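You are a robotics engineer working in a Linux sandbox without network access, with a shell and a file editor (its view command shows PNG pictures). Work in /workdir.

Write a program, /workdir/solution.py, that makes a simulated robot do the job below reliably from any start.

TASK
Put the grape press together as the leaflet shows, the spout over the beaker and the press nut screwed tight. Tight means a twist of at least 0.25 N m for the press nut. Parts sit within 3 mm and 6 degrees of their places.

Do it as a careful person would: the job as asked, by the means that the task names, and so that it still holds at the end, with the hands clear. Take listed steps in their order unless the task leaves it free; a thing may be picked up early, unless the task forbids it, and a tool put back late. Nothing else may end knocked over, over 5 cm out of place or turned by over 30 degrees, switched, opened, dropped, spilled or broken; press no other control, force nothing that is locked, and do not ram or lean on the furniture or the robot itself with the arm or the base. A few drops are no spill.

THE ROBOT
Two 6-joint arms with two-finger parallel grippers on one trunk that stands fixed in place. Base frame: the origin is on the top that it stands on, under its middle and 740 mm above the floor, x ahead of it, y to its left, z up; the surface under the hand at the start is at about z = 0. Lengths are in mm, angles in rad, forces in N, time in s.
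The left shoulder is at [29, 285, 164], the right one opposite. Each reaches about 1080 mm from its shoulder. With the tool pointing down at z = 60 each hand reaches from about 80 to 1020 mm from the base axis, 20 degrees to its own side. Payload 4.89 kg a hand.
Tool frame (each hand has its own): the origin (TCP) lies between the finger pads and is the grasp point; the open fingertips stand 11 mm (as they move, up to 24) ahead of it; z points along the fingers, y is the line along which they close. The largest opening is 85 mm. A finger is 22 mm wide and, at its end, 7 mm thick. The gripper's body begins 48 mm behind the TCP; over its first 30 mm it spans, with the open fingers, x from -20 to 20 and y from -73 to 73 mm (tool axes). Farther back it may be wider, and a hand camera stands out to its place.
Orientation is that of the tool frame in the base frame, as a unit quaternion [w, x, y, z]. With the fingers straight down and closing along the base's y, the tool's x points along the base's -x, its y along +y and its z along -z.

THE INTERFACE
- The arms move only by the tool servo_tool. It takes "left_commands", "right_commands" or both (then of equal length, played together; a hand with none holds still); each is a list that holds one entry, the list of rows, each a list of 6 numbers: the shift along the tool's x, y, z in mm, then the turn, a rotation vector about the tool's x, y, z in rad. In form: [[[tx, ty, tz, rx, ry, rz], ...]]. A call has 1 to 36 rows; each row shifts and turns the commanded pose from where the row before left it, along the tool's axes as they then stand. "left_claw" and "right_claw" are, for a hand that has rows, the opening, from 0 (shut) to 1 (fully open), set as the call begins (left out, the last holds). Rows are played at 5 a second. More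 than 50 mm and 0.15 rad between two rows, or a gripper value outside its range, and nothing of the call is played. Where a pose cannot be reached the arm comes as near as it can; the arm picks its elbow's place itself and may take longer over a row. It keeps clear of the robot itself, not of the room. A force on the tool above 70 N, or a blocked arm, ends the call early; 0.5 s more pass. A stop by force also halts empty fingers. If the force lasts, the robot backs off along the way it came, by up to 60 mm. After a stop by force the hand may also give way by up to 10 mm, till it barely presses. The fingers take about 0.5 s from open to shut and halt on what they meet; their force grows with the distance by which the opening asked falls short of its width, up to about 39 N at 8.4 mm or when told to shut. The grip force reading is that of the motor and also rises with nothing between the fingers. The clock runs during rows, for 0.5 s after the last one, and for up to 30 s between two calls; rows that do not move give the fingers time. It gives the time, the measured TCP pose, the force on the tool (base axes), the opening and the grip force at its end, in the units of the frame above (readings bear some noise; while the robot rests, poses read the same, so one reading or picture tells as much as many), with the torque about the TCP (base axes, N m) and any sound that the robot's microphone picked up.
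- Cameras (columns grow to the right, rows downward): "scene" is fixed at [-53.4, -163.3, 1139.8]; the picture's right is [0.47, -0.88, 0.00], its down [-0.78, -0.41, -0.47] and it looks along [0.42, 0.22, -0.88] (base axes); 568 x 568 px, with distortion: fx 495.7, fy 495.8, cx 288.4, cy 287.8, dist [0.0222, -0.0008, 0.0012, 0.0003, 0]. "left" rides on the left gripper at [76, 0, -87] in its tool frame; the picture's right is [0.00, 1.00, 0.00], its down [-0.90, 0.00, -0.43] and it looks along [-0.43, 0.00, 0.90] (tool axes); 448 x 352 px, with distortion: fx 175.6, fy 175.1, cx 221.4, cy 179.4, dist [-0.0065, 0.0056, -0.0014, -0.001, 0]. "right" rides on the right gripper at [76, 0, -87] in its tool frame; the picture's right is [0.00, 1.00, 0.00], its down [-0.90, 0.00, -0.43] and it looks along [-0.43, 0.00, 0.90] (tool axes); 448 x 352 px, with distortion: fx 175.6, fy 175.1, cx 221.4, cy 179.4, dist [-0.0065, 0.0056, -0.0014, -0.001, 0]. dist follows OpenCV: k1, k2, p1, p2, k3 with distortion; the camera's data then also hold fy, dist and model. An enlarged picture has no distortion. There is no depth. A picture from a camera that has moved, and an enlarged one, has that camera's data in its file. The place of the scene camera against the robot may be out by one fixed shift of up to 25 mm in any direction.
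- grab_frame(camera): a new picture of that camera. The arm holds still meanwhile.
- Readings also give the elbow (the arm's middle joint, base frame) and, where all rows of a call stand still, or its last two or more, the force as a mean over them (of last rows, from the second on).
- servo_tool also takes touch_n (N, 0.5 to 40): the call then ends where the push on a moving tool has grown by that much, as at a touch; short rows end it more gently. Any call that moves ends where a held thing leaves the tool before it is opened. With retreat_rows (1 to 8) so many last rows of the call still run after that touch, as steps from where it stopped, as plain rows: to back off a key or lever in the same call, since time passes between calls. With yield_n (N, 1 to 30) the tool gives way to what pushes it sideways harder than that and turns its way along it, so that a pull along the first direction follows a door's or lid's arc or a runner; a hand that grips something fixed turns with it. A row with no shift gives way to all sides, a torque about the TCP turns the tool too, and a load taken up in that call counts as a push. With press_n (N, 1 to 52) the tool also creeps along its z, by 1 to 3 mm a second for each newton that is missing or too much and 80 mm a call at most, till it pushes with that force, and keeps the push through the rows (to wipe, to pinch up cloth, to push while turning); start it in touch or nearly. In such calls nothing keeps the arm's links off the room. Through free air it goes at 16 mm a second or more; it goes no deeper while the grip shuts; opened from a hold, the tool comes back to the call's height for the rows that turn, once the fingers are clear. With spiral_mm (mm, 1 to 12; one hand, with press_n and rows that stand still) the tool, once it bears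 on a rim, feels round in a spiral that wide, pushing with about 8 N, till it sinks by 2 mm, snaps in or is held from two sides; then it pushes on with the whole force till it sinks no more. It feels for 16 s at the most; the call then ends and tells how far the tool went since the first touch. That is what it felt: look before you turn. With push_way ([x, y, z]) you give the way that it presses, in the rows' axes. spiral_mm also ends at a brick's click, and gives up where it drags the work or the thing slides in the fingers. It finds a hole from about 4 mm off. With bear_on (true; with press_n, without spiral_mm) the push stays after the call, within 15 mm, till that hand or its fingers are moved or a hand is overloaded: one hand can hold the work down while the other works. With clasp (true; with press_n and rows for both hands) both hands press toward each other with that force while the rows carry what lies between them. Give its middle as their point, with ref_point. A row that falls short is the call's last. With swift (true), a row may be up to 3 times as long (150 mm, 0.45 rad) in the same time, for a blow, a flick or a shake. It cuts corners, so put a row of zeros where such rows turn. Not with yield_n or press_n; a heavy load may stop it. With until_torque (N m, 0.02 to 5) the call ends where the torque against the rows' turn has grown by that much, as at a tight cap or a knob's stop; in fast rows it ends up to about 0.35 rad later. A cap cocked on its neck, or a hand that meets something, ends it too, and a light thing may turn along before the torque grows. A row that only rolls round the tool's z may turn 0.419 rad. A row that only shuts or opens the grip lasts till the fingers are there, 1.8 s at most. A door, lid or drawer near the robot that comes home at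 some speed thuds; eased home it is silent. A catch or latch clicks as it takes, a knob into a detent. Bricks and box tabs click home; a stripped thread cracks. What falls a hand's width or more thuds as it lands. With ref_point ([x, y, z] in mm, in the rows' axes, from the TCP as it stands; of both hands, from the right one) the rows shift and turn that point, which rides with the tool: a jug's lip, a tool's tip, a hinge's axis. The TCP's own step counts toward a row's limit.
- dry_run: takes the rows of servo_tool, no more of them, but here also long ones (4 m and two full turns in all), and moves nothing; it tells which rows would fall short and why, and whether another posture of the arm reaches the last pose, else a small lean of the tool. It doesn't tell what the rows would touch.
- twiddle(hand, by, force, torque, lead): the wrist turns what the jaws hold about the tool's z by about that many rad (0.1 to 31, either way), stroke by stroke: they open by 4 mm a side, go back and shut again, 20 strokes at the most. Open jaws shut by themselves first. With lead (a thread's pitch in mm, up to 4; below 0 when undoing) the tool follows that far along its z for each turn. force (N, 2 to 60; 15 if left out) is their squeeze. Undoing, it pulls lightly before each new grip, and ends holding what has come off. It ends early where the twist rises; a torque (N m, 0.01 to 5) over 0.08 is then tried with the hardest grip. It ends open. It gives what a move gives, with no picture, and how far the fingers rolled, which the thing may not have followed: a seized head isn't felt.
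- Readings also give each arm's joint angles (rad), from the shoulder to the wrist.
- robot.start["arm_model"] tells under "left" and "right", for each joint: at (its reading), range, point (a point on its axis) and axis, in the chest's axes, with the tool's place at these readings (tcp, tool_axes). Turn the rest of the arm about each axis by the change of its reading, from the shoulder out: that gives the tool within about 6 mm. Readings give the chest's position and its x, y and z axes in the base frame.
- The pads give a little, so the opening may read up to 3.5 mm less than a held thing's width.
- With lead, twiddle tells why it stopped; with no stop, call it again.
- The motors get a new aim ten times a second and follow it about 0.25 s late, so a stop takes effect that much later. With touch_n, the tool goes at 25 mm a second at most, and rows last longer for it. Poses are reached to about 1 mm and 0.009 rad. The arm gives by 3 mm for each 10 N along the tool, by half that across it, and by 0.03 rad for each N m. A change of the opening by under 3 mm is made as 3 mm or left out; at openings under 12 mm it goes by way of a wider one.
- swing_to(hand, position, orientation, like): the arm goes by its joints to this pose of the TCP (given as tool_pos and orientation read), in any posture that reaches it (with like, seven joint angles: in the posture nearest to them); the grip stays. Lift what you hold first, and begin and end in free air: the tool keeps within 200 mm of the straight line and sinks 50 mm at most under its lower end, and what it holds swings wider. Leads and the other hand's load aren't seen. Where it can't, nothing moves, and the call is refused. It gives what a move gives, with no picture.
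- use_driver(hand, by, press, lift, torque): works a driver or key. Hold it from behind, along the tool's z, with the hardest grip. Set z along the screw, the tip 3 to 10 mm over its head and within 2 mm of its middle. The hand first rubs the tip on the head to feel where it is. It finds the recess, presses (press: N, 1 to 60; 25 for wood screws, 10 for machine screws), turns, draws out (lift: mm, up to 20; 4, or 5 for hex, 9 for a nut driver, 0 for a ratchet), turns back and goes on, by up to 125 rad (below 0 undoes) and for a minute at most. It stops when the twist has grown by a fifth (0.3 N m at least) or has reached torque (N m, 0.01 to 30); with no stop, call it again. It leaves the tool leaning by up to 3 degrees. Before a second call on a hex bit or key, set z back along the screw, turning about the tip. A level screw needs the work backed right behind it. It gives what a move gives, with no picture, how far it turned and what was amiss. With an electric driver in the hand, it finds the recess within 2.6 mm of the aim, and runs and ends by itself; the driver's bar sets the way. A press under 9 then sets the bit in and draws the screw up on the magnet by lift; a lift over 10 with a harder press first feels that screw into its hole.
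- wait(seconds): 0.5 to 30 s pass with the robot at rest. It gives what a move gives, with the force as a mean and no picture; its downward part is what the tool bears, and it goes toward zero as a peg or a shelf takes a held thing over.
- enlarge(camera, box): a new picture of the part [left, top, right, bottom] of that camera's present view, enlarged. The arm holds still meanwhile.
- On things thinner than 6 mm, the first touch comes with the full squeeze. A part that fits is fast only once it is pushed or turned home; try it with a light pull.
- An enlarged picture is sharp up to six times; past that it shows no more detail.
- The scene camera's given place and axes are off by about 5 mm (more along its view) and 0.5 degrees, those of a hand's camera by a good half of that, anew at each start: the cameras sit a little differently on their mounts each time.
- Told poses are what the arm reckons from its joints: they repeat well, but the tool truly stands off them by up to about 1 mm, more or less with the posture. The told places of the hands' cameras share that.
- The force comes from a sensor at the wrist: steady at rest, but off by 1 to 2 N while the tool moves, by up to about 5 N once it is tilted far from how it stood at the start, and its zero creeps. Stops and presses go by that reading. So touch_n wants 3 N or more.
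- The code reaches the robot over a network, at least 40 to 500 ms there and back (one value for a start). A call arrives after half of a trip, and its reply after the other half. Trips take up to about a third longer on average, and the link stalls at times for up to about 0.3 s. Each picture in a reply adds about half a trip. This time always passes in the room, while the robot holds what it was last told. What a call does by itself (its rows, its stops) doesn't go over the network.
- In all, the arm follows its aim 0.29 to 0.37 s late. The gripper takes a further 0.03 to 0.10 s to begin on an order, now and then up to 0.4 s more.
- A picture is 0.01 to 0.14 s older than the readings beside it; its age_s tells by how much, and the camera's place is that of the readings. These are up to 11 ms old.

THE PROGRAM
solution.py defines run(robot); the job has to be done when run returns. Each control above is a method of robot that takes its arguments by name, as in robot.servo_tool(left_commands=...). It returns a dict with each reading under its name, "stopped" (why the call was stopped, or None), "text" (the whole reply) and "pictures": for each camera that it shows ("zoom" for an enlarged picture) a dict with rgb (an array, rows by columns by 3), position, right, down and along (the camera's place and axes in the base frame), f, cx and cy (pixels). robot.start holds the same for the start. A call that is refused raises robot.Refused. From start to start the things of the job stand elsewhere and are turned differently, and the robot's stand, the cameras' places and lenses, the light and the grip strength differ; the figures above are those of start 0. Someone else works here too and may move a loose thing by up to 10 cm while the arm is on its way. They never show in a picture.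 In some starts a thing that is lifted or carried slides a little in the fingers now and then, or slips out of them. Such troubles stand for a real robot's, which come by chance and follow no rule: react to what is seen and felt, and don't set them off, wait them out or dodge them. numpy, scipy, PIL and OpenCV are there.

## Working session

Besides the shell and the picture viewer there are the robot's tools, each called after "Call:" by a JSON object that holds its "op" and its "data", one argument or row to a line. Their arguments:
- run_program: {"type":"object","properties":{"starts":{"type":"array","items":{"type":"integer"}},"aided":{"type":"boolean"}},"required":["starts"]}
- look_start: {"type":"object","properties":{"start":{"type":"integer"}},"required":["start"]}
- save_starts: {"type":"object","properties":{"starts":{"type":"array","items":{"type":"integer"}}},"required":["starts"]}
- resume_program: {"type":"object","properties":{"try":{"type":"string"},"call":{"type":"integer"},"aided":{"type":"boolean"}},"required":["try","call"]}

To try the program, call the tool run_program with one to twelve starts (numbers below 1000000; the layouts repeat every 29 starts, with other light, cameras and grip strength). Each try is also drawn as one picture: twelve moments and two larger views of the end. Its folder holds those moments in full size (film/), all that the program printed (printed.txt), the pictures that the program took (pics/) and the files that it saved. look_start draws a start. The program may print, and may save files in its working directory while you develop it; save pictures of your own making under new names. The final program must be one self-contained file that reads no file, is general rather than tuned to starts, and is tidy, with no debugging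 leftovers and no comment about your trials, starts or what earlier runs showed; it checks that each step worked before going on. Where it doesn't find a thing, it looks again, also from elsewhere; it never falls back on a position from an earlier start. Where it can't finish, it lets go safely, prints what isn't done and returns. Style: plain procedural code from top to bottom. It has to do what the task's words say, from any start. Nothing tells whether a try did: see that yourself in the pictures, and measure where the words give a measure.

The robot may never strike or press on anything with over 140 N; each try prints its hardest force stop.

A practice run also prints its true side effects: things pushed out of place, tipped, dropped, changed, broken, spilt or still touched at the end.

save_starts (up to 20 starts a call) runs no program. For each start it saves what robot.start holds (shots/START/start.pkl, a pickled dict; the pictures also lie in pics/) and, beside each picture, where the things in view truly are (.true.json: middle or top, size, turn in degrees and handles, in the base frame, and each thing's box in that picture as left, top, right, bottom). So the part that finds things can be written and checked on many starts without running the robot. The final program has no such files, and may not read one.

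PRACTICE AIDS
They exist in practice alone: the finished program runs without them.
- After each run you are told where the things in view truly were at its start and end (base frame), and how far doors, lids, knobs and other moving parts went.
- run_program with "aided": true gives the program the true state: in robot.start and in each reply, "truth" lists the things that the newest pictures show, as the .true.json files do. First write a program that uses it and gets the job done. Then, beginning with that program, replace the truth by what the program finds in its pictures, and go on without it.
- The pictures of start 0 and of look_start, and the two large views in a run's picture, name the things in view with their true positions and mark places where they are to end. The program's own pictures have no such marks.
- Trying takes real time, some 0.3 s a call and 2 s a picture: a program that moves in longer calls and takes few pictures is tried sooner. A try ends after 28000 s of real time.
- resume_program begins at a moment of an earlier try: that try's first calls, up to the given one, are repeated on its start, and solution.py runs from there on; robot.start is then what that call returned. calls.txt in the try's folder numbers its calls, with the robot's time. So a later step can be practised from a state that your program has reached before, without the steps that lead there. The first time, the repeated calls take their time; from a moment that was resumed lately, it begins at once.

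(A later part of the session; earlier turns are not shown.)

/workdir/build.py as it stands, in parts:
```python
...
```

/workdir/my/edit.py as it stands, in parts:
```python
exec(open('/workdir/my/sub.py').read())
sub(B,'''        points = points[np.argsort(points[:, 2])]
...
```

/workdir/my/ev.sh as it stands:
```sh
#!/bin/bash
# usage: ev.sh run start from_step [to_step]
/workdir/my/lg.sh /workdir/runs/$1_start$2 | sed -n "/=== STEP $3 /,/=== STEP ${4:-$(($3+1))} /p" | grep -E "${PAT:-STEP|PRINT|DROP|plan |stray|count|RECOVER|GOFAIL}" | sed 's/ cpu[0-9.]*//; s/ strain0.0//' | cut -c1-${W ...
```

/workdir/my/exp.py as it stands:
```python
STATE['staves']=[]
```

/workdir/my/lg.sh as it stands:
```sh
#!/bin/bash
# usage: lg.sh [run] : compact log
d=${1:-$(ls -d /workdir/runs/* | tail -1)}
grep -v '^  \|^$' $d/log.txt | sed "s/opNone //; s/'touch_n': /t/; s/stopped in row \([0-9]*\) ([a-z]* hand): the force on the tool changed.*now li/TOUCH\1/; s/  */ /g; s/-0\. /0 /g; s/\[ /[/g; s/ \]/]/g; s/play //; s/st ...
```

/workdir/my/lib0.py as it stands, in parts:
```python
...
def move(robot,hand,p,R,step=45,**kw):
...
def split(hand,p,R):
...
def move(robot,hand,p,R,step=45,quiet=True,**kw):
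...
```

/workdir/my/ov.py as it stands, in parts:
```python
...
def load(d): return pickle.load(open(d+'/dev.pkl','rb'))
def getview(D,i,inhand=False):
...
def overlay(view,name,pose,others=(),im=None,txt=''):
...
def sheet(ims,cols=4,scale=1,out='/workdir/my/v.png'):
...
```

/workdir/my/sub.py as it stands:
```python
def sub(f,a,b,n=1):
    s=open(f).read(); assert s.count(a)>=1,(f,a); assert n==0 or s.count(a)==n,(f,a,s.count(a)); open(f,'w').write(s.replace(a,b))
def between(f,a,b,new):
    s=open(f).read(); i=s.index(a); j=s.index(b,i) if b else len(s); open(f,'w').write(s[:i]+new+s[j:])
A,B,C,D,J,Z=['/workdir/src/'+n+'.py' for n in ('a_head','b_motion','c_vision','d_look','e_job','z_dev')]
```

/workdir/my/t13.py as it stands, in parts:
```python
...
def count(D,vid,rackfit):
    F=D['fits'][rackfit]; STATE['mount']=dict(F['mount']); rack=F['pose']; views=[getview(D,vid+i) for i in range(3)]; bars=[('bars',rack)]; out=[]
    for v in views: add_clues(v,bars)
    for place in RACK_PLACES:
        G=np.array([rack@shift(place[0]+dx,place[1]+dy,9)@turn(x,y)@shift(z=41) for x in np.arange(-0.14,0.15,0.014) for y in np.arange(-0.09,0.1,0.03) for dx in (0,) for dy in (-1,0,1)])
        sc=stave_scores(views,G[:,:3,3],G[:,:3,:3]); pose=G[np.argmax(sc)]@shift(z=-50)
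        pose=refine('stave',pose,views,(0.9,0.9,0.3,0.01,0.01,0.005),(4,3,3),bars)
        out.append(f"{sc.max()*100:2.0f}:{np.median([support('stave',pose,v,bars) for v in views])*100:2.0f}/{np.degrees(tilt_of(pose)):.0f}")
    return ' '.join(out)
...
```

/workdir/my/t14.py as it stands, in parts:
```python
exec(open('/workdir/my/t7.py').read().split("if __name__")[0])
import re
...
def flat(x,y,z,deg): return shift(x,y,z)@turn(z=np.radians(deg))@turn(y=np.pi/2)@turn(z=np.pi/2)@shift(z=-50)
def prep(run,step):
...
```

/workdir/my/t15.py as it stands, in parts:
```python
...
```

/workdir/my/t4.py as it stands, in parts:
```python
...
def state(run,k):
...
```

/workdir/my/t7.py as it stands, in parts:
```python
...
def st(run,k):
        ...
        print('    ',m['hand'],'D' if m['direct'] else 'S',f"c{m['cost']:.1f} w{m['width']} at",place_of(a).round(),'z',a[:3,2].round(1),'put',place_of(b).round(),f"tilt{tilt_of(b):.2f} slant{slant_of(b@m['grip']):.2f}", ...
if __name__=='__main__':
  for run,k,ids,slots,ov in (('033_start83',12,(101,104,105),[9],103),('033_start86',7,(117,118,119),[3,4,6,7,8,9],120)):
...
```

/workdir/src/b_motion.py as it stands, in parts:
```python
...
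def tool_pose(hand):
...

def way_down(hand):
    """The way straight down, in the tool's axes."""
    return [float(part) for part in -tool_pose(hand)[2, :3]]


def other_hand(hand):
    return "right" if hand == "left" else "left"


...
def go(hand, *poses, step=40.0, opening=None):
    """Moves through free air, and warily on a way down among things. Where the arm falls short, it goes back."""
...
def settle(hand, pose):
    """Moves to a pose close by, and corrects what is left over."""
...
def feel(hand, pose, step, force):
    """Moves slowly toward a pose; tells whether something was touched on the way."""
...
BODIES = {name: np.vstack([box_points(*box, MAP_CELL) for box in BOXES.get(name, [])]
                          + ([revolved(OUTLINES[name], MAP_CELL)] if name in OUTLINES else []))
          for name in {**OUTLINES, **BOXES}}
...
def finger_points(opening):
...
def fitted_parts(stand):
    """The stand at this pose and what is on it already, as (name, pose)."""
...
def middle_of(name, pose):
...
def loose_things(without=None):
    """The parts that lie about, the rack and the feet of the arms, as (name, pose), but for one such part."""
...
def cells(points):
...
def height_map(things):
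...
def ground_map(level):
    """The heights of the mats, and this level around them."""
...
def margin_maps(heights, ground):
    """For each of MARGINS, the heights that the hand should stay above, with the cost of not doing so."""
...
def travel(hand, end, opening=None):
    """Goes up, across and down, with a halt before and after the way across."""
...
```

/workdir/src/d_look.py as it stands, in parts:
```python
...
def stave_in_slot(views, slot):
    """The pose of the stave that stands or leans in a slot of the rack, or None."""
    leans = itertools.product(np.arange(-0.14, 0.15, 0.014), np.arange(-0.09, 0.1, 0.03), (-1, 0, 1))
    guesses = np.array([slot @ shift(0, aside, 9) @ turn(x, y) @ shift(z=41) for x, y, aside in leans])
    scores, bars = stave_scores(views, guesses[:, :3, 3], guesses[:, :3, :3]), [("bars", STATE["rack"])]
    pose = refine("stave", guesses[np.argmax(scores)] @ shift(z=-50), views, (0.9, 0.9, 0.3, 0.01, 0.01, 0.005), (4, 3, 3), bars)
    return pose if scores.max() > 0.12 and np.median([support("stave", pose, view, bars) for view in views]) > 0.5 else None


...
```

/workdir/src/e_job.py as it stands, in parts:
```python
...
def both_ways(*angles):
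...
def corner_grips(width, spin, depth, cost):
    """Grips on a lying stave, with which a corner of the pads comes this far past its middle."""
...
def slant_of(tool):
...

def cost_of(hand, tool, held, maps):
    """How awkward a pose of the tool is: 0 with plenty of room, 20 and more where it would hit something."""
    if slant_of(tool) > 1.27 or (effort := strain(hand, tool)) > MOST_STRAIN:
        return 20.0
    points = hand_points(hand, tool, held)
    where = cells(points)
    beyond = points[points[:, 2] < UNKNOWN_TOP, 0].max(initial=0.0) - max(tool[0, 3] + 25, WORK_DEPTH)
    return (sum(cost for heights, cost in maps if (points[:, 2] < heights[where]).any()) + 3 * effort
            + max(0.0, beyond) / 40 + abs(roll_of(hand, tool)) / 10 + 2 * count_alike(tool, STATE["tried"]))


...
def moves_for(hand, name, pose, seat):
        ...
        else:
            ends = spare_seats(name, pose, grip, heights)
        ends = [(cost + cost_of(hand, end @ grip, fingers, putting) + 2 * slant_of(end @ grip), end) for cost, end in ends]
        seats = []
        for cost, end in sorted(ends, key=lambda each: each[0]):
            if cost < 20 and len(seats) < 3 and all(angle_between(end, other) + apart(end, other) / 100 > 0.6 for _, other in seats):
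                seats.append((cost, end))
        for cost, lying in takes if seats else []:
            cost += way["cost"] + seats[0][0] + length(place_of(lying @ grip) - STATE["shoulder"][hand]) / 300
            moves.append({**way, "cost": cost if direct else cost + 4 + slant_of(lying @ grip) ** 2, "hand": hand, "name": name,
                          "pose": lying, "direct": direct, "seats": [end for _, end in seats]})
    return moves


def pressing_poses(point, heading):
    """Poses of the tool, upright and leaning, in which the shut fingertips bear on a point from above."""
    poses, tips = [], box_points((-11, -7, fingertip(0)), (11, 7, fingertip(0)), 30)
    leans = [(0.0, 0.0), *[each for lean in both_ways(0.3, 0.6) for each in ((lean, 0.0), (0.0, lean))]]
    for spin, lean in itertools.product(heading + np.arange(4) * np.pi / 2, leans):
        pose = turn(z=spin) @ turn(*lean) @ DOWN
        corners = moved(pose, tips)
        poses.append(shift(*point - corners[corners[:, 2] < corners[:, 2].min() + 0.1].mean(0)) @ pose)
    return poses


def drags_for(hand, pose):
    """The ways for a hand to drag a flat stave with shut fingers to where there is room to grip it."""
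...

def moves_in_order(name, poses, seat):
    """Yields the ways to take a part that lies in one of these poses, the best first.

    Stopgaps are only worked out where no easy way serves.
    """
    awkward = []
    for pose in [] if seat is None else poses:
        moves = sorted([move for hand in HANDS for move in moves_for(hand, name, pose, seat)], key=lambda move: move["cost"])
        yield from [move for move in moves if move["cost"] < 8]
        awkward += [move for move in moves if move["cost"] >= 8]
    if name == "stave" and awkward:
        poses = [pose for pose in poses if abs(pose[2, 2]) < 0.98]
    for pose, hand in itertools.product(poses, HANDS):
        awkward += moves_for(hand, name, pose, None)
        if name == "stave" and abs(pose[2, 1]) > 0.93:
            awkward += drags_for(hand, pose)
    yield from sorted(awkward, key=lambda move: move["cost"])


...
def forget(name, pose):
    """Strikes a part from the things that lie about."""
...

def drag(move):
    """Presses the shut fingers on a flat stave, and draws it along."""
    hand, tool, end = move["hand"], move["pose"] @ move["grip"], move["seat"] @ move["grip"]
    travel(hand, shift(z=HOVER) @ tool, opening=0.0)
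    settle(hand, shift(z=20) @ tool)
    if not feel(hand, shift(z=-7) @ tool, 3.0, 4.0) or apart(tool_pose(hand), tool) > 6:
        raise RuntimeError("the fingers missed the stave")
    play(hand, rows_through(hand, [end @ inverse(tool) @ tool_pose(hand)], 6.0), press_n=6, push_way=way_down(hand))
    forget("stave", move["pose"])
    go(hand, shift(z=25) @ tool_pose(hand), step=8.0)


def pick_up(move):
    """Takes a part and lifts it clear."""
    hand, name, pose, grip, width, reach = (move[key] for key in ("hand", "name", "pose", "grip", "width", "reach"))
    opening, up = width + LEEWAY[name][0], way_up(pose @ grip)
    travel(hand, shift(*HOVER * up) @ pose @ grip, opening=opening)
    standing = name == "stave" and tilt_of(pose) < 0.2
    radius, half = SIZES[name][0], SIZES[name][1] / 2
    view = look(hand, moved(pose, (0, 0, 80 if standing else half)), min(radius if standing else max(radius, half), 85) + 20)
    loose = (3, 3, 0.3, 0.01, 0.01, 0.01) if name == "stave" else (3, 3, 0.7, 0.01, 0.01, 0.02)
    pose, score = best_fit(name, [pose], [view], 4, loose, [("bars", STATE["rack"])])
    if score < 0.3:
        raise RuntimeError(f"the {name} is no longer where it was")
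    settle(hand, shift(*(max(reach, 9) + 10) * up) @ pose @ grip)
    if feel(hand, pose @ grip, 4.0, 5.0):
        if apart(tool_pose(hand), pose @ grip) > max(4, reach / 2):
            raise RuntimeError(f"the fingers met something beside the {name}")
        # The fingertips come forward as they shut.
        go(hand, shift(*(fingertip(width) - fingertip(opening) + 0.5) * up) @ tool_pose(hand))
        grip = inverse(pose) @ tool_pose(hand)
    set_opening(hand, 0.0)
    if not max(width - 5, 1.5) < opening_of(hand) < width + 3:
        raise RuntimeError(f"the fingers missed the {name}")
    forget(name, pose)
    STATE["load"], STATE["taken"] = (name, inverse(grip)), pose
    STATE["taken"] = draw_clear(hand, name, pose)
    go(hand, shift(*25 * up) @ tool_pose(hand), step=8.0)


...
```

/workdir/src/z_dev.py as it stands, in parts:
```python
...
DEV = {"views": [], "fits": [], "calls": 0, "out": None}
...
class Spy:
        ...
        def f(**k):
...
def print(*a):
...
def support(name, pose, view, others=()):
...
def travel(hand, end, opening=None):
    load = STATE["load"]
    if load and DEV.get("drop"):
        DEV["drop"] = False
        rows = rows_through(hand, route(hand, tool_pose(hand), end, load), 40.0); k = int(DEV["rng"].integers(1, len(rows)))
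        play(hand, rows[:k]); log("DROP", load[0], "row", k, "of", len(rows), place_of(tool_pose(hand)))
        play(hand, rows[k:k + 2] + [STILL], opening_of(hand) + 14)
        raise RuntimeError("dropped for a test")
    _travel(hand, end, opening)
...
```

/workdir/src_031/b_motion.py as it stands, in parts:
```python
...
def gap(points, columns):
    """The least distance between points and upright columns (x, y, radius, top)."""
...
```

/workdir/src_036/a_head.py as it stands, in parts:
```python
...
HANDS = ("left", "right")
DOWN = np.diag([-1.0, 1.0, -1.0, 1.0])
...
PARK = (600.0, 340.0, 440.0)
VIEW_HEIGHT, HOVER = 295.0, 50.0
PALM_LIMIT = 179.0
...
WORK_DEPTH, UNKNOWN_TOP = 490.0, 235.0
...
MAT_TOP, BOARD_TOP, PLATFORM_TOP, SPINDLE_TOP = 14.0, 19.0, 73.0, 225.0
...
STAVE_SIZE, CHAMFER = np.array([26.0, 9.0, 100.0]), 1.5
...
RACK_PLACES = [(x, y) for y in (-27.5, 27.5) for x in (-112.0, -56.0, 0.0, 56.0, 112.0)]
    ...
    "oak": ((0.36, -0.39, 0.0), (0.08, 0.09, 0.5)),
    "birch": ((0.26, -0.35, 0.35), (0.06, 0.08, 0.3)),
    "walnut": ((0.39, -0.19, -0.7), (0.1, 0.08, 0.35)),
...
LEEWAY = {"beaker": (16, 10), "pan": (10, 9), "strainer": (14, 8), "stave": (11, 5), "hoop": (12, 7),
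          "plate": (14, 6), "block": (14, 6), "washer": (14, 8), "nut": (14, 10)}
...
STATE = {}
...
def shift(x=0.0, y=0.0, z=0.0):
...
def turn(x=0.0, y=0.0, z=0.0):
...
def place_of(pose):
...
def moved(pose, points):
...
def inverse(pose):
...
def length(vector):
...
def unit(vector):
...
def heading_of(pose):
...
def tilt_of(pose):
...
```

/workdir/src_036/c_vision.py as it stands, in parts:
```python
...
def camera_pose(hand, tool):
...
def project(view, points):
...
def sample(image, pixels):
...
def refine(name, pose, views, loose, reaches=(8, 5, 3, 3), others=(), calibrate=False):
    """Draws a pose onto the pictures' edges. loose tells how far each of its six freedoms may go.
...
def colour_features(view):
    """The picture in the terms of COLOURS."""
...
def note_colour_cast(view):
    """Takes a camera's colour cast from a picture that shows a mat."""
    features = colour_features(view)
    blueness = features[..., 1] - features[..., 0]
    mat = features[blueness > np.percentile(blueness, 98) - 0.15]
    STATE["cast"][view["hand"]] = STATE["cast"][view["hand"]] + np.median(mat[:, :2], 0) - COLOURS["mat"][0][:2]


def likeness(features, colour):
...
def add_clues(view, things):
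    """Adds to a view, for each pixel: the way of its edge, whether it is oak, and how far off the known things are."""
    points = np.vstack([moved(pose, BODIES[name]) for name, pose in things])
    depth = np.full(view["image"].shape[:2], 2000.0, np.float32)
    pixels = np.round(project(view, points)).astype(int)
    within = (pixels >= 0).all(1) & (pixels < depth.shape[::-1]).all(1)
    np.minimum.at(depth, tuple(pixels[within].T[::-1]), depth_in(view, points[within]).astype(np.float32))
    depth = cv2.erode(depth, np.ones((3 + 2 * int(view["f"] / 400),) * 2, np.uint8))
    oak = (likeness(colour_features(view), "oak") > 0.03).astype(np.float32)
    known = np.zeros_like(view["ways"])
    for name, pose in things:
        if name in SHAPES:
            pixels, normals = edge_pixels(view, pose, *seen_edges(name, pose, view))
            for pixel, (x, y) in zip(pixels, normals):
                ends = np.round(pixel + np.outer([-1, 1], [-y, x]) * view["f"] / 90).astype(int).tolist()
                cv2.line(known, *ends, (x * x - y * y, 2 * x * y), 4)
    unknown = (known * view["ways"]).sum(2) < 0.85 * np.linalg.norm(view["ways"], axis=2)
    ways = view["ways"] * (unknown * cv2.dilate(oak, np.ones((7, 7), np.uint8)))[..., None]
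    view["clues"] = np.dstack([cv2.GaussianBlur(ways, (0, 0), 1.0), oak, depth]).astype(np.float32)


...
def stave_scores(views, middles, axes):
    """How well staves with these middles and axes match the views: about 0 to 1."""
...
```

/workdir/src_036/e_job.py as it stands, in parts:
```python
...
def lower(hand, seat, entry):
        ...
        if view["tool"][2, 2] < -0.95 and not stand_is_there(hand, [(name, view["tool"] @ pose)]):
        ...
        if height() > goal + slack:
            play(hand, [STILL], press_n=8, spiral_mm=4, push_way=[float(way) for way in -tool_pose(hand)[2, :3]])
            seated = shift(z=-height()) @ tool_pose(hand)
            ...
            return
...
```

```bash
cd /workdir && cat > my/t16.py <<'E'
exec(open('/workdir/my/t7.py').read().split("if __name__")[0])
D=load('runs/037_start50'); state('037_start50',12); STATE.update(strays=[])
for fi in [i for i,F in enumerate(D['fits']) if F['name']=='bars'][:2]:
    F=D['fits'][fi]; STATE['mount']=dict(F['mount']); rack=F['pose']; v0=F['views'][0]; views=[getview(D,v0+1+i) for i in range(3)]; bars=[('bars',rack)]; out=[]
    print(place_of(rack),np.degrees(heading_of(rack)))
    for v in views: add_clues(v,bars)
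    for place in RACK_PLACES:
        G=np.array([rack@shift(place[0]+dx,place[1]+dy,9)@turn(x,y)@shift(z=41) for x in np.arange(-0.14,0.15,0.014) for y in np.arange(-0.09,0.1,0.03) for dx in (0,) for dy in (-1,0,1)])
        sc=stave_scores(views,G[:,:3,3],G[:,:3,:3]); pose=G[np.argmax(sc)]@shift(z=-50)
        pose=refine('stave',pose,views,(0.9,0.9,0.3,0.01,0.01,0.005),(4,3,3),bars)
        out.append(f"{sc.max()*100:2.0f}:{np.median([support('stave',pose,v,bars) for v in views])*100:2.0f}/{np.degrees(tilt_of(pose)):.0f}")
        if place==RACK_PLACES[8] and fi<3: ims=[overlay(v,'stave',pose,bars) for v in views]+[np.repeat((v['clues'][...,2:3]*120+np.hypot(v['clues'][...,0:1],v['clues'][...,1:2])*135).astype(np.uint8),3,2) for v in views]
    print(' '.join(out))
sheet(ims,3,1.1)
E
python3 my/t16.py
```

```text
[ 467.35 -211.39   13.88] 89.88010231277656
 1:24/7  2:42/6  9:15/4  7: 5/6  1:20/8  2: 9/9  4:34/3  8:17/9 17:36/5  2:33/8
[ 466.58 -211.68   13.82] 89.88830186978215
 2:20/8 10:33/5  8:25/7  2:40/7  1:19/9  2:15/5  7:12/8 11:20/10 19:52/7  2:29/6
```

View /workdir/my/v.png

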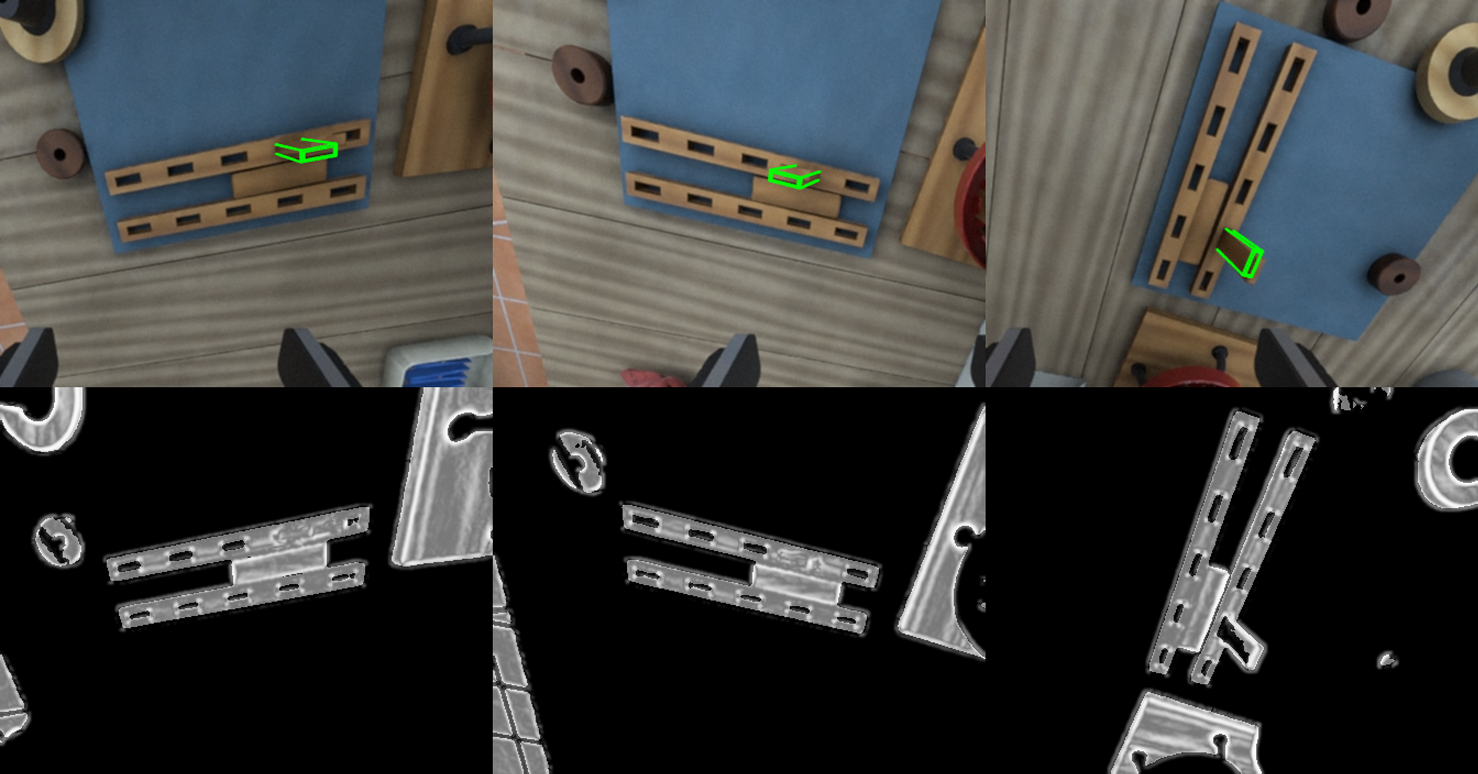

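```bash
cd /workdir && cat > my/t17.py <<'E'
exec(open('/workdir/my/t7.py').read().split("if __name__")[0])
import re
rows=[]
for run in ('036_start50','036_start41','036_start16','036_start56','036_start47','036_start30','036_start53','036_start55','035_start30'):
    D=st(run,4); out=[]
    for F in D['fits']:
        if F['name']=='stave' and not F['inhand'] and F['score']>0.7 and len(out)<60:
            STATE['mount']=dict(F['mount'])
            for i in F['views']:
                v=getview(D,i); f=colour_features(v); eye=moved(inverse(F['pose']),place_of(camera_pose(v['hand'],v['tool'])))
                if abs(eye[1])>50:
                    P=moved(F['pose'],[(x,4.5*np.sign(eye[1]),z) for x in (-6,0,6) for z in (60,70,80)]); out.append(np.median(sample(f,project(v,P)[None])[0],0))
    out=np.array(out); out=out[np.argsort(out[:,2])]; print(run[-2:],len(out),out[:max(2,len(out)//6)].mean(0),out[0],np.median(out,0))
D=load('runs/037_start50'); state('037_start50',12); v=getview(D,3); f=colour_features(v); print(f[228:236,222:230].mean((0,1)), f[180:186,196:200].mean((0,1)))
E
python3 my/t17.py
```

```text
50 6 [ 0.4  -0.33 -0.9 ] [ 0.37 -0.28 -1.01] [ 0.38 -0.34 -0.14]
41 45 [ 0.38 -0.36 -0.61] [ 0.42 -0.35 -0.7 ] [ 0.36 -0.38 -0.19]
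16 25 [ 0.38 -0.34 -0.62] [ 0.4  -0.33 -0.69] [ 0.38 -0.39 -0.07]
56 55 [ 0.38 -0.31 -0.72] [ 0.43 -0.33 -0.92] [ 0.38 -0.41 -0.13]
47 24 [ 0.4  -0.37 -0.68] [ 0.44 -0.44 -0.78] [ 0.39 -0.43 -0.19]
30 16 [ 0.36 -0.3  -0.6 ] [ 0.39 -0.35 -0.64] [ 0.38 -0.42  0.01]
53 19 [ 0.42 -0.36 -0.76] [ 0.44 -0.36 -0.78] [ 0.4  -0.39 -0.21]
55 7 [ 0.39 -0.39 -0.69] [ 0.39 -0.4  -0.71] [ 0.39 -0.4  -0.37]
30 59 [ 0.4  -0.39 -0.34] [ 0.39 -0.25 -1.24] [ 0.38 -0.42  0.09]
[ 0.49 -0.57 -0.78] [ 0.38 -0.44 -0.11]
```

```bash
cd /workdir && python3 - <<'E'
exec(open('my/sub.py').read())
sub(A,'''    "birch":''','''    "shaded oak": ((0.42, -0.42, -0.8), (0.06, 0.1, 0.3)),
    "birch":''')
sub(C,'''    oak = (likeness(colour_features(view), "oak") > 0.03).astype(np.float32)
''','''    features = colour_features(view)
    oak = (likeness(features, "oak") + likeness(features, "shaded oak") > 0.03).astype(np.float32)
''')
E
python3 my/t16.py; python3 my/t13.py | sed -n '1,5p;11,16p'
```

```text
[ 467.35 -211.39   13.88] 89.88010231277656
 1:24/7  3:33/8  9:15/4  7: 5/6  1:20/8  2: 9/9  4:26/5  8:17/9 28:53/7  2:33/8
[ 466.58 -211.68   13.82] 89.88830186978215
 2:20/8 10:33/5  8:25/7  2:40/7  1:19/9  2:15/5  7:12/8 11:20/10 26:53/6  2:29/6
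50 138 0321216626  1:18/9  2:25/9  6:16/2 11:16/6  1:20/9  2:13/6 38:66/0 33:64/0 28:59/5 35:70/0 1.0
50 174 1310112726  1:23/10  2:24/9  7:17/5  7:18/2  2:23/7  2:16/6  5:33/5 32:70/1 27:64/6 34:63/0 1.0
50 233 1310212122  1:23/9  3:26/9  7:17/4  7:14/6  1:23/10  2:20/5  5:35/6  7:29/3 27:58/7  2:13/4 1.0
41 189 1111111100  1:22/10  2:30/10  2:14/3  2:20/6  1:22/9  1:24/10  4:28/7 31:60/9  8:24/2 17:24/7 1.0
41 204 1111121110  1:27/9  2:31/9  2:19/8  2:22/6  1:26/9  1:21/4  4:26/9 28:65/8  9:20/2 17:27/7 1.0
47 73 1376666767  1:17/8  2:39/5 39:75/0 36:68/0 32:62/0 37:66/0 39:68/0 39:72/0 39:66/0 37:72/0 1.0
47 144 1321216777  1:17/9  3:42/6  2:21/9  2:38/7  1:12/9  3:21/5 38:68/0 38:71/0 40:71/0 34:72/0 1.0
47 215 1321212166  1:24/10  3:30/9  3:25/9  2:37/7  1:15/9  2:18/5  4:24/6  4:27/3 40:64/0 36:67/0 1.0
30 108 0  1:16/10  3:28/8  3:34/9  4:22/6  8:21/3  2:28/7  5:20/6 37:66/0 41:73/0 34:62/0 1.0
30 186 0  1:15/10  3:26/9  3:27/10  2:35/9  2:12/9  1:12/9  4:23/6 37:69/0 38:71/0 36:68/6 1.0
30 267 0  1:15/10  3:27/9  5:24/5  5:25/9  1:23/9  2:21/6  4:26/2 22:32/4  6:15/10 37:71/6 1.0
```

```bash
cd /workdir && python3 - <<'E'
exec(open('my/sub.py').read())
sub(D,'''    return pose if scores.max() > 0.12 and np.median([support("stave", pose, view, bars) for view in views]) > 0.5 else None
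''','''    return pose if scores.max() * np.median([support("stave", pose, view, bars) for view in views]) > 0.1 else None
''')
between(J,'def pressing_poses(','def moves_in_order(','''def pushing_poses(point, way):
    """Poses of the tool, upright and leaning, in which the shut fingertips push along a way against a low point."""
    poses, leans = [], [(0.0, 0.0), *[each for lean in both_ways(0.3, 0.6) for each in ((lean, 0.0), (0.0, lean))]]
    for spin, lean in itertools.product(np.arctan2(way[1], way[0]) + np.arange(4) * np.pi / 2, leans):
        pose = turn(z=spin) @ turn(*lean) @ DOWN
        tips = moved(pose, finger_points(0))
        lowest = tips[tips[:, 2] < tips[:, 2].min() + 0.1].mean(0)
        ahead = ((tips[tips[:, 2] < lowest[2] + 5.5] - lowest) @ way).max()
        poses.append(shift(*point - lowest - ahead * way) @ pose)
    return poses


def pushes_for(hand, pose):
    """The ways for a hand to push a flat stave with shut fingers to where there is room to grip it."""
    def overlap(away):
        core = moved(away @ pose, BODIES["stave"] * [0.6, 1, 0.94] + [0, 0, 3])
        return np.mean(heights[cells(core)] > middle[2])

    middle, along = middle_of("stave", pose), unit(pose[:3, 2] * [1, 1, 0])
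    heights = height_map(fitted_parts(STATE["stand"][hand]) + loose_things(("stave", pose)))
    heights = np.maximum(heights, np.where(ground_map(0.0) > middle[2], MAT_TOP, -100.0).astype(np.float32))
    maps, moves = margin_maps(heights, middle[2] - STAVE_SIZE[1] / 2), []
    shut, spread = finger_points(0), finger_points(STAVE_SIZE[0] + LEEWAY["stave"][0])
    grips_after = [end @ way["grip"] for way in corner_grips(26, 90, 3, 0.0)[:6]
                   for end in (np.eye(4), shift(z=STAVE_SIZE[2]) @ turn(x=np.pi))]
    for half in both_ways(along * STAVE_SIZE[2] / 2, np.cross(along, (0, 0, STAVE_SIZE[0] / 2))):
        tools = pushing_poses(middle - half - [0, 0, 2], unit(half))
        efforts = [cost_of(hand, shift(*-RUN_UP * unit(half)) @ tool, shut, maps) for tool in tools]
        for distance in range(20, 261, 20):
            away = shift(*distance * unit(half))
            if overlap(away) > overlap(np.eye(4)) + 0.01 or moved(away, middle)[0] > WORK_DEPTH + 130:
                break
            efforts = [max(effort, cost_of(hand, away @ tool, shut, maps)) for effort, tool in zip(efforts, tools)]
            after = min(cost_of(taker, away @ pose @ grip, spread, maps) for taker in HANDS for grip in grips_after)
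            moves += [{"cost": 12 + effort + after + slant_of(tool) + distance / 100 + reach_cost(hand, tool), "hand": hand,
                       "name": "stave", "pose": pose, "grip": inverse(pose) @ tool, "width": 0, "direct": False,
                       "seats": [away @ pose]} for effort, tool in zip(efforts, tools) if max(effort, after) < 20]
    return moves


''')
sub(J,'awkward += drags_for(hand, pose)','awkward += pushes_for(hand, pose)')
sub(J,'length(place_of(lying @ grip) - STATE["shoulder"][hand]) / 300','reach_cost(hand, lying @ grip)')
sub(J,'def cost_of(hand, tool, held, maps):','''def reach_cost(hand, tool):
    return length(place_of(tool) - STATE["shoulder"][hand]) / 300


def cost_of(hand, tool, held, maps):''')
between(J,'def drag(move):','def pick_up(','''def push(move):
    """Sets the shut fingertips down behind a flat stave, and pushes it along just above the ground."""
    hand, tool, end = move["hand"], move["pose"] @ move["grip"], move["seat"] @ move["grip"]
    start = shift(*RUN_UP * unit(place_of(tool) - place_of(end))) @ tool
    travel(hand, shift(z=HOVER) @ start, opening=0.0)
    settle(hand, shift(z=15) @ start)
    above = tool_pose(hand)[2, 3] - start[2, 3] + 2.5 if feel(hand, shift(z=-6) @ start, 2.0, 4.0) else 0.0
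    if above > 4.5:
        raise RuntimeError("the fingers found no room behind the stave")
    go(hand, shift(z=above) @ start)
    forget("stave", move["pose"])
    feel(hand, shift(z=above) @ end, 5.0, 12.0)
    go(hand, shift(z=25) @ start @ inverse(tool) @ tool_pose(hand), step=8.0)


''')
sub(J,'''    above = tool_pose(hand)[2, 3] - start[2, 3] + 2.5 if feel(hand, shift(z=-6) @ start, 2.0, 4.0) else 0.0
''','''    touched = feel(hand, shift(z=-6) @ start, 2.0, 4.0)
    above = tool_pose(hand)[2, 3] - start[2, 3] + 2.5 if touched else 0.0
''')
sub(J,'        drag(move)\n','        push(move)\n')
sub(A,'VIEW_HEIGHT, HOVER = 295.0, 50.0','VIEW_HEIGHT, HOVER, RUN_UP = 295.0, 50.0, 6.0')
between(B,'def way_down(hand):','def other_hand(','')
sub(J,'push_way=way_down(hand))','push_way=[float(way) for way in -tool_pose(hand)[2, :3]])')
E
python3 build.py final; sed -i '/^tools = /d' my/t15.py; python3 my/t15.py | tail -4; python3 my/t14.py | sed -n 3,10p
```

```text
  moves 58 cpu 1.2 mid [456.   3.  24.]
     left c24.4 w0 at [510.  33.  45.] z [-0.3  0.5 -0.8] put [408. -34.  24.]
     left c24.4 w0 at [510.  33.  45.] z [-0.3  0.5 -0.8] put [408. -34.  24.]
     right c24.4 w0 at [510.  33.  45.] z [-0.3  0.5 -0.8] put [408. -34.  24.]
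     right c25.4 w0 at [510.  33.  45.] z [-0.3  0.5 -0.8] put [408. -34.  23.]
     left c25.4 w0 at [510.  33.  45.] z [-0.3  0.5 -0.8] put [408. -34.  23.]
[(0, array([456.,   3.,  32.])), (1, array([456.,   3.,  24.]))]
  moves 35 cpu 1.1 mid [ 468. -163.   18.]
     right c21.6 w0 at [ 468. -106.   40.] z [-0.  0. -1.] put [ 468. -403.   18.]
     right c21.8 w0 at [ 468. -106.   40.] z [-0.  0. -1.] put [ 468. -423.   18.]
     right c21.9 w0 at [ 468. -106.   41.] z [ 0.   0.3 -1. ] put [ 468. -403.   18.]
  moves 28 cpu 1.2 mid [478. -42.   6.]
```

```bash
cd /workdir && python3 - <<'E'
exec(open('my/sub.py').read())
sub(J,'''            if overlap(away) > overlap(np.eye(4)) + 0.01 or moved(away, middle)[0] > WORK_DEPTH + 130:
''','''            x, y, _ = moved(away, middle)
            if overlap(away) > overlap(np.eye(4)) + 0.01 or x > WORK_DEPTH + 130 or abs(y) > max(400, abs(middle[1])):
''')
E
echo "STATE['staves']=[]" > my/exp.py && python3 build.py exp 14 runs/036_start50 12
```

```text
[863 t1330] === STEP 12 
```

Call:
{"op": "resume_program", "data": {
  "try": "036_start50",
  "call": 949
}}

```text
start 50: the program ran to its end; ended at 2165 s after 422 calls; force stops 0; side effects: none; picture: runs/038_start50/film.png
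truly, at the start (base frame, mm): press stand middle [367.0, 74.0, 112.0], turned -94.0 degrees; juice pan middle [423.0, 414.0, 27.0], turned 2.0 degrees; top hoop middle [250.0, 434.0, 23.0], turned -88.0 degrees; enamel beaker middle [466.0, 234.0, 38.0], turned -122.0 degrees; thrust washer middle [236.0, 319.0, 25.0], turned -88.0 degrees; stave middle [440.0, -98.0, 64.0], turned -90.0 degrees; stave middle [440.0, -154.0, 64.0], turned -90.0 degrees; stave middle [440.0, -210.0, 64.0], turned -90.0 degrees; stave middle [440.0, -266.0, 64.0], turned -90.0 degrees; stave middle [440.0, -322.0, 64.0], turned -90.0 degrees; stave middle [495.0, -98.0, 64.0], turned -90.0 degrees; stave middle [495.0, -154.0, 64.0], turned -90.0 degrees; stave middle [495.0, -210.0, 64.0], turned -90.0 degrees; stave middle [495.0, -266.0, 64.0], turned -90.0 degrees; stave middle [495.0, -322.0, 64.0], turned -90.0 degrees; strainer disc middle [345.0, -125.0, 23.0], turned -90.0 degrees
truly, at the end (base frame, mm): press stand middle [367.0, 74.0, 112.0], turned -94.0 degrees; juice pan middle [393.0, 72.0, 87.0], turned -94.0 degrees; top hoop middle [250.0, 434.0, 23.0], turned -88.0 degrees; enamel beaker middle [281.0, 80.0, 39.0], turned -126.0 degrees; thrust washer middle [236.0, 319.0, 25.0], turned -88.0 degrees; stave middle [427.0, 120.0, 129.0], turned 159.0 degrees; stave middle [395.0, 122.0, 129.0], turned -166.0 degrees; stave middle [452.0, 99.0, 129.0], turned -58.0 degrees; stave middle [460.0, 68.0, 129.0], turned 86.0 degrees; stave middle [448.0, 38.0, 129.0], turned -130.0 degrees; stave middle [421.0, 20.0, 129.0], turned -166.0 degrees; stave middle [367.0, 104.0, 129.0], turned -129.0 degrees; stave middle [388.0, 22.0, 129.0], turned 158.0 degrees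; stave middle [363.0, 43.0, 129.0], turned -58.0 degrees; stave middle [355.0, 74.0, 129.0], turned 87.0 degrees; strainer disc middle [407.0, 72.0, 92.0], turned -27.0 degrees
stave: neither hand can take it
stave: neither hand can take it
stave: neither hand can take it
stave: neither hand can take it
stave: neither hand can take it
stave: neither hand can take it
```

```bash
cd /workdir && PAT='STEP|PRINT|plan |stray_near|count|GOFAIL|t12.0|end;' W=170 my/ev.sh 038 50 12 15 | sed 's/^\[[0-9]* t[0-9]*\] //'
```

```text
=== STEP 12 stave 8
stray_near [468. -164. 20.] None 220 447 241 363 
stray_near [461. -169. 55.] [469.2 -163.2 19.1] tilt90 wide-0.00 363 635 304 576 
count 1 strays 1 fitted 8 v 0
plan right stave c1.7 dry2 at[428.4 -154.7 126.3] z[0.1 0. -1.] roll-1.2 put[394.5 119.4 191.4] z[0. 0 -1.] roll0.6
=== STEP 13 stave 9
stray_near [469. -163. 19.] [468.9 -163.8 18.9] tilt90 wide-0.00 032 465 213 675 
count 0 strays 1 fitted 9 v 17
PRINT stave: neither hand can take it
stray_near [469. -164. 19.] [468.9 -164. 18.9] tilt90 wide-0.00 141 665 104 675 
count 0 strays 1 fitted 9 v 28
PRINT stave: neither hand can take it
stray_near [469. -164. 19.] [468.7 -164. 19.4] tilt90 wide-0.00 032 545 203 665 
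count 0 strays 1 fitted 9 v 39
PRINT stave: neither hand can take it
stray_near [469. -164. 19.] [468.6 -163.9 19.2] tilt90 wide-0.00 031 353 203 665 
count 0 strays 1 fitted 9 v 50
PRINT stave: neither hand can take it
stray_near [469. -164. 19.] [468.7 -163.6 19.1] tilt90 wide0.00 141 335 203 665 
count 0 strays 1 fitted 9 v 61
PRINT stave: neither hand can take it
stray_near [469. -164. 19.] [468.7 -164. 18.7] tilt90 wide-0.00 141 345 103 664 
count 0 strays 1 fitted 9 v 72
PRINT stave: neither hand can take it
stray_near [469. -164. 19.] [467.8 -164. 18.5] tilt90 wide0.00 122 345 213 463 
count 0 strays 1 fitted 9 v 83
plan right stave STOPGAP w0 tilt1.6 c21.9 dry2 at[468.6 -107.1 40.5] z[0 0. -1.] roll0.4 put[465.4 -327. 40.5] z[0 0. -1.] roll-0.1
right n46 {t12.0} -> [466.5 -245.2 41.] F[-1.2 -0.2 -0.2] w0.0 g28.5 TOUCH32
stray_near [465. -384. 19.] [468.9 -305.3 18.4] tilt90 wide0.00 131 545 203 566 
count 0 strays 1 fitted 9 v 94
plan right stave STOPGAP w0 tilt1.6 c21.0 dry2 at[468.9 -248.3 40.4] z[0 0 -1.] roll0.1 put[468.9 -288.3 40.4] z[0 0 -1.] roll0.0
right n10 {t12.0} -> [469. -288.6 41.5] F[-1.7 1.4 3.4] w0.0 g27.9 
stray_near [469. -345. 18.] [470.2 -345.4 21.6] tilt90 wide0.03 230 577 402 547 
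count 0 strays 1 fitted 9 v 105
plan right stave STOPGAP w26 tilt0.0 c12.0 dry2 at[469.2 -393.2 39.7] z[0. 0.9 -0.5] roll0.5 put[313.4 -220. 111.8] z[0.2 -0.4 -0.9] roll1.7
stray_near [322. -236. 64.] [322.1 -236.2 63.7] tilt179 wide-0.00 230 430 140 888 
count 0 strays 1 fitted 9 v 117
plan right stave c1.1 dry2 at[321.7 -235.6 126.7] z[0. 0 -1.] roll-0.3 put[367.2 102.2 191.4] z[0. 0 -1.] roll-0.0
end; real 899 s
```

```bash
cd /workdir && cat > my/t18.py <<'E'
exec(open("/workdir/my/t14.py").read().rsplit("if __name__",1)[0])
D,L=prep('036_start50',12)
print(place_of(STATE['rack']))
for x,deg in ((467.5,90),(469,90),(469,91),(469,89),(465,91),(470,90)):
    M=pushes_for('right',flat(x,-164,18.9,deg)); print(x,deg,len(M),[round(middle_of('stave',m['seats'][0])[1]) for m in sorted(M,key=lambda m:m['cost'])[:1]])
E
python3 my/t18.py; python3 - <<'E'
exec(open('/workdir/my/sub.py').read())
sub(J,'''    shut, spread = finger_points(0), finger_points(STAVE_SIZE[0] + LEEWAY["stave"][0])
''','''    shut, spread = finger_points(0), finger_points(STAVE_SIZE[0] + LEEWAY["stave"][0])
    # The fingertips go by touch, so they need no margin and may enter a narrow gap.
    shut[shut[:, 2] > 0, :2] *= 0.7
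''')
E
python3 my/t18.py
```

```text
[ 466.89 -211.12   13.93]
467.5 90 13 [-384]
469 90 0 []
469 91 0 []
469 89 0 []
465 91 0 []
470 90 0 []
[ 466.89 -211.12   13.93]
467.5 90 43 [-384]
469 90 49 [-384]
469 91 19 [-384]
469 89 34 [-384]
465 91 34 [-384]
470 90 46 [-364]
```

```bash
cd /workdir && python3 - <<'E'
exec(open('/workdir/my/sub.py').read())
sub(Z,'k = int(DEV["rng"].integers(1, len(rows)))','k = int(DEV["rng"].integers(1, max(2, 0.6 * len(rows))))')
E
rm -rf src_039 && cp -r src src_039 && DROPS='{"stave":0.12,"beaker":0.3,"pan":0.3,"strainer":0.3,"hoop":0.3,"plate":0.3,"block":0.2,"washer":0.3,"nut":0.3}' SEED=3 python3 build.py dev
```

```text
(no output)
```

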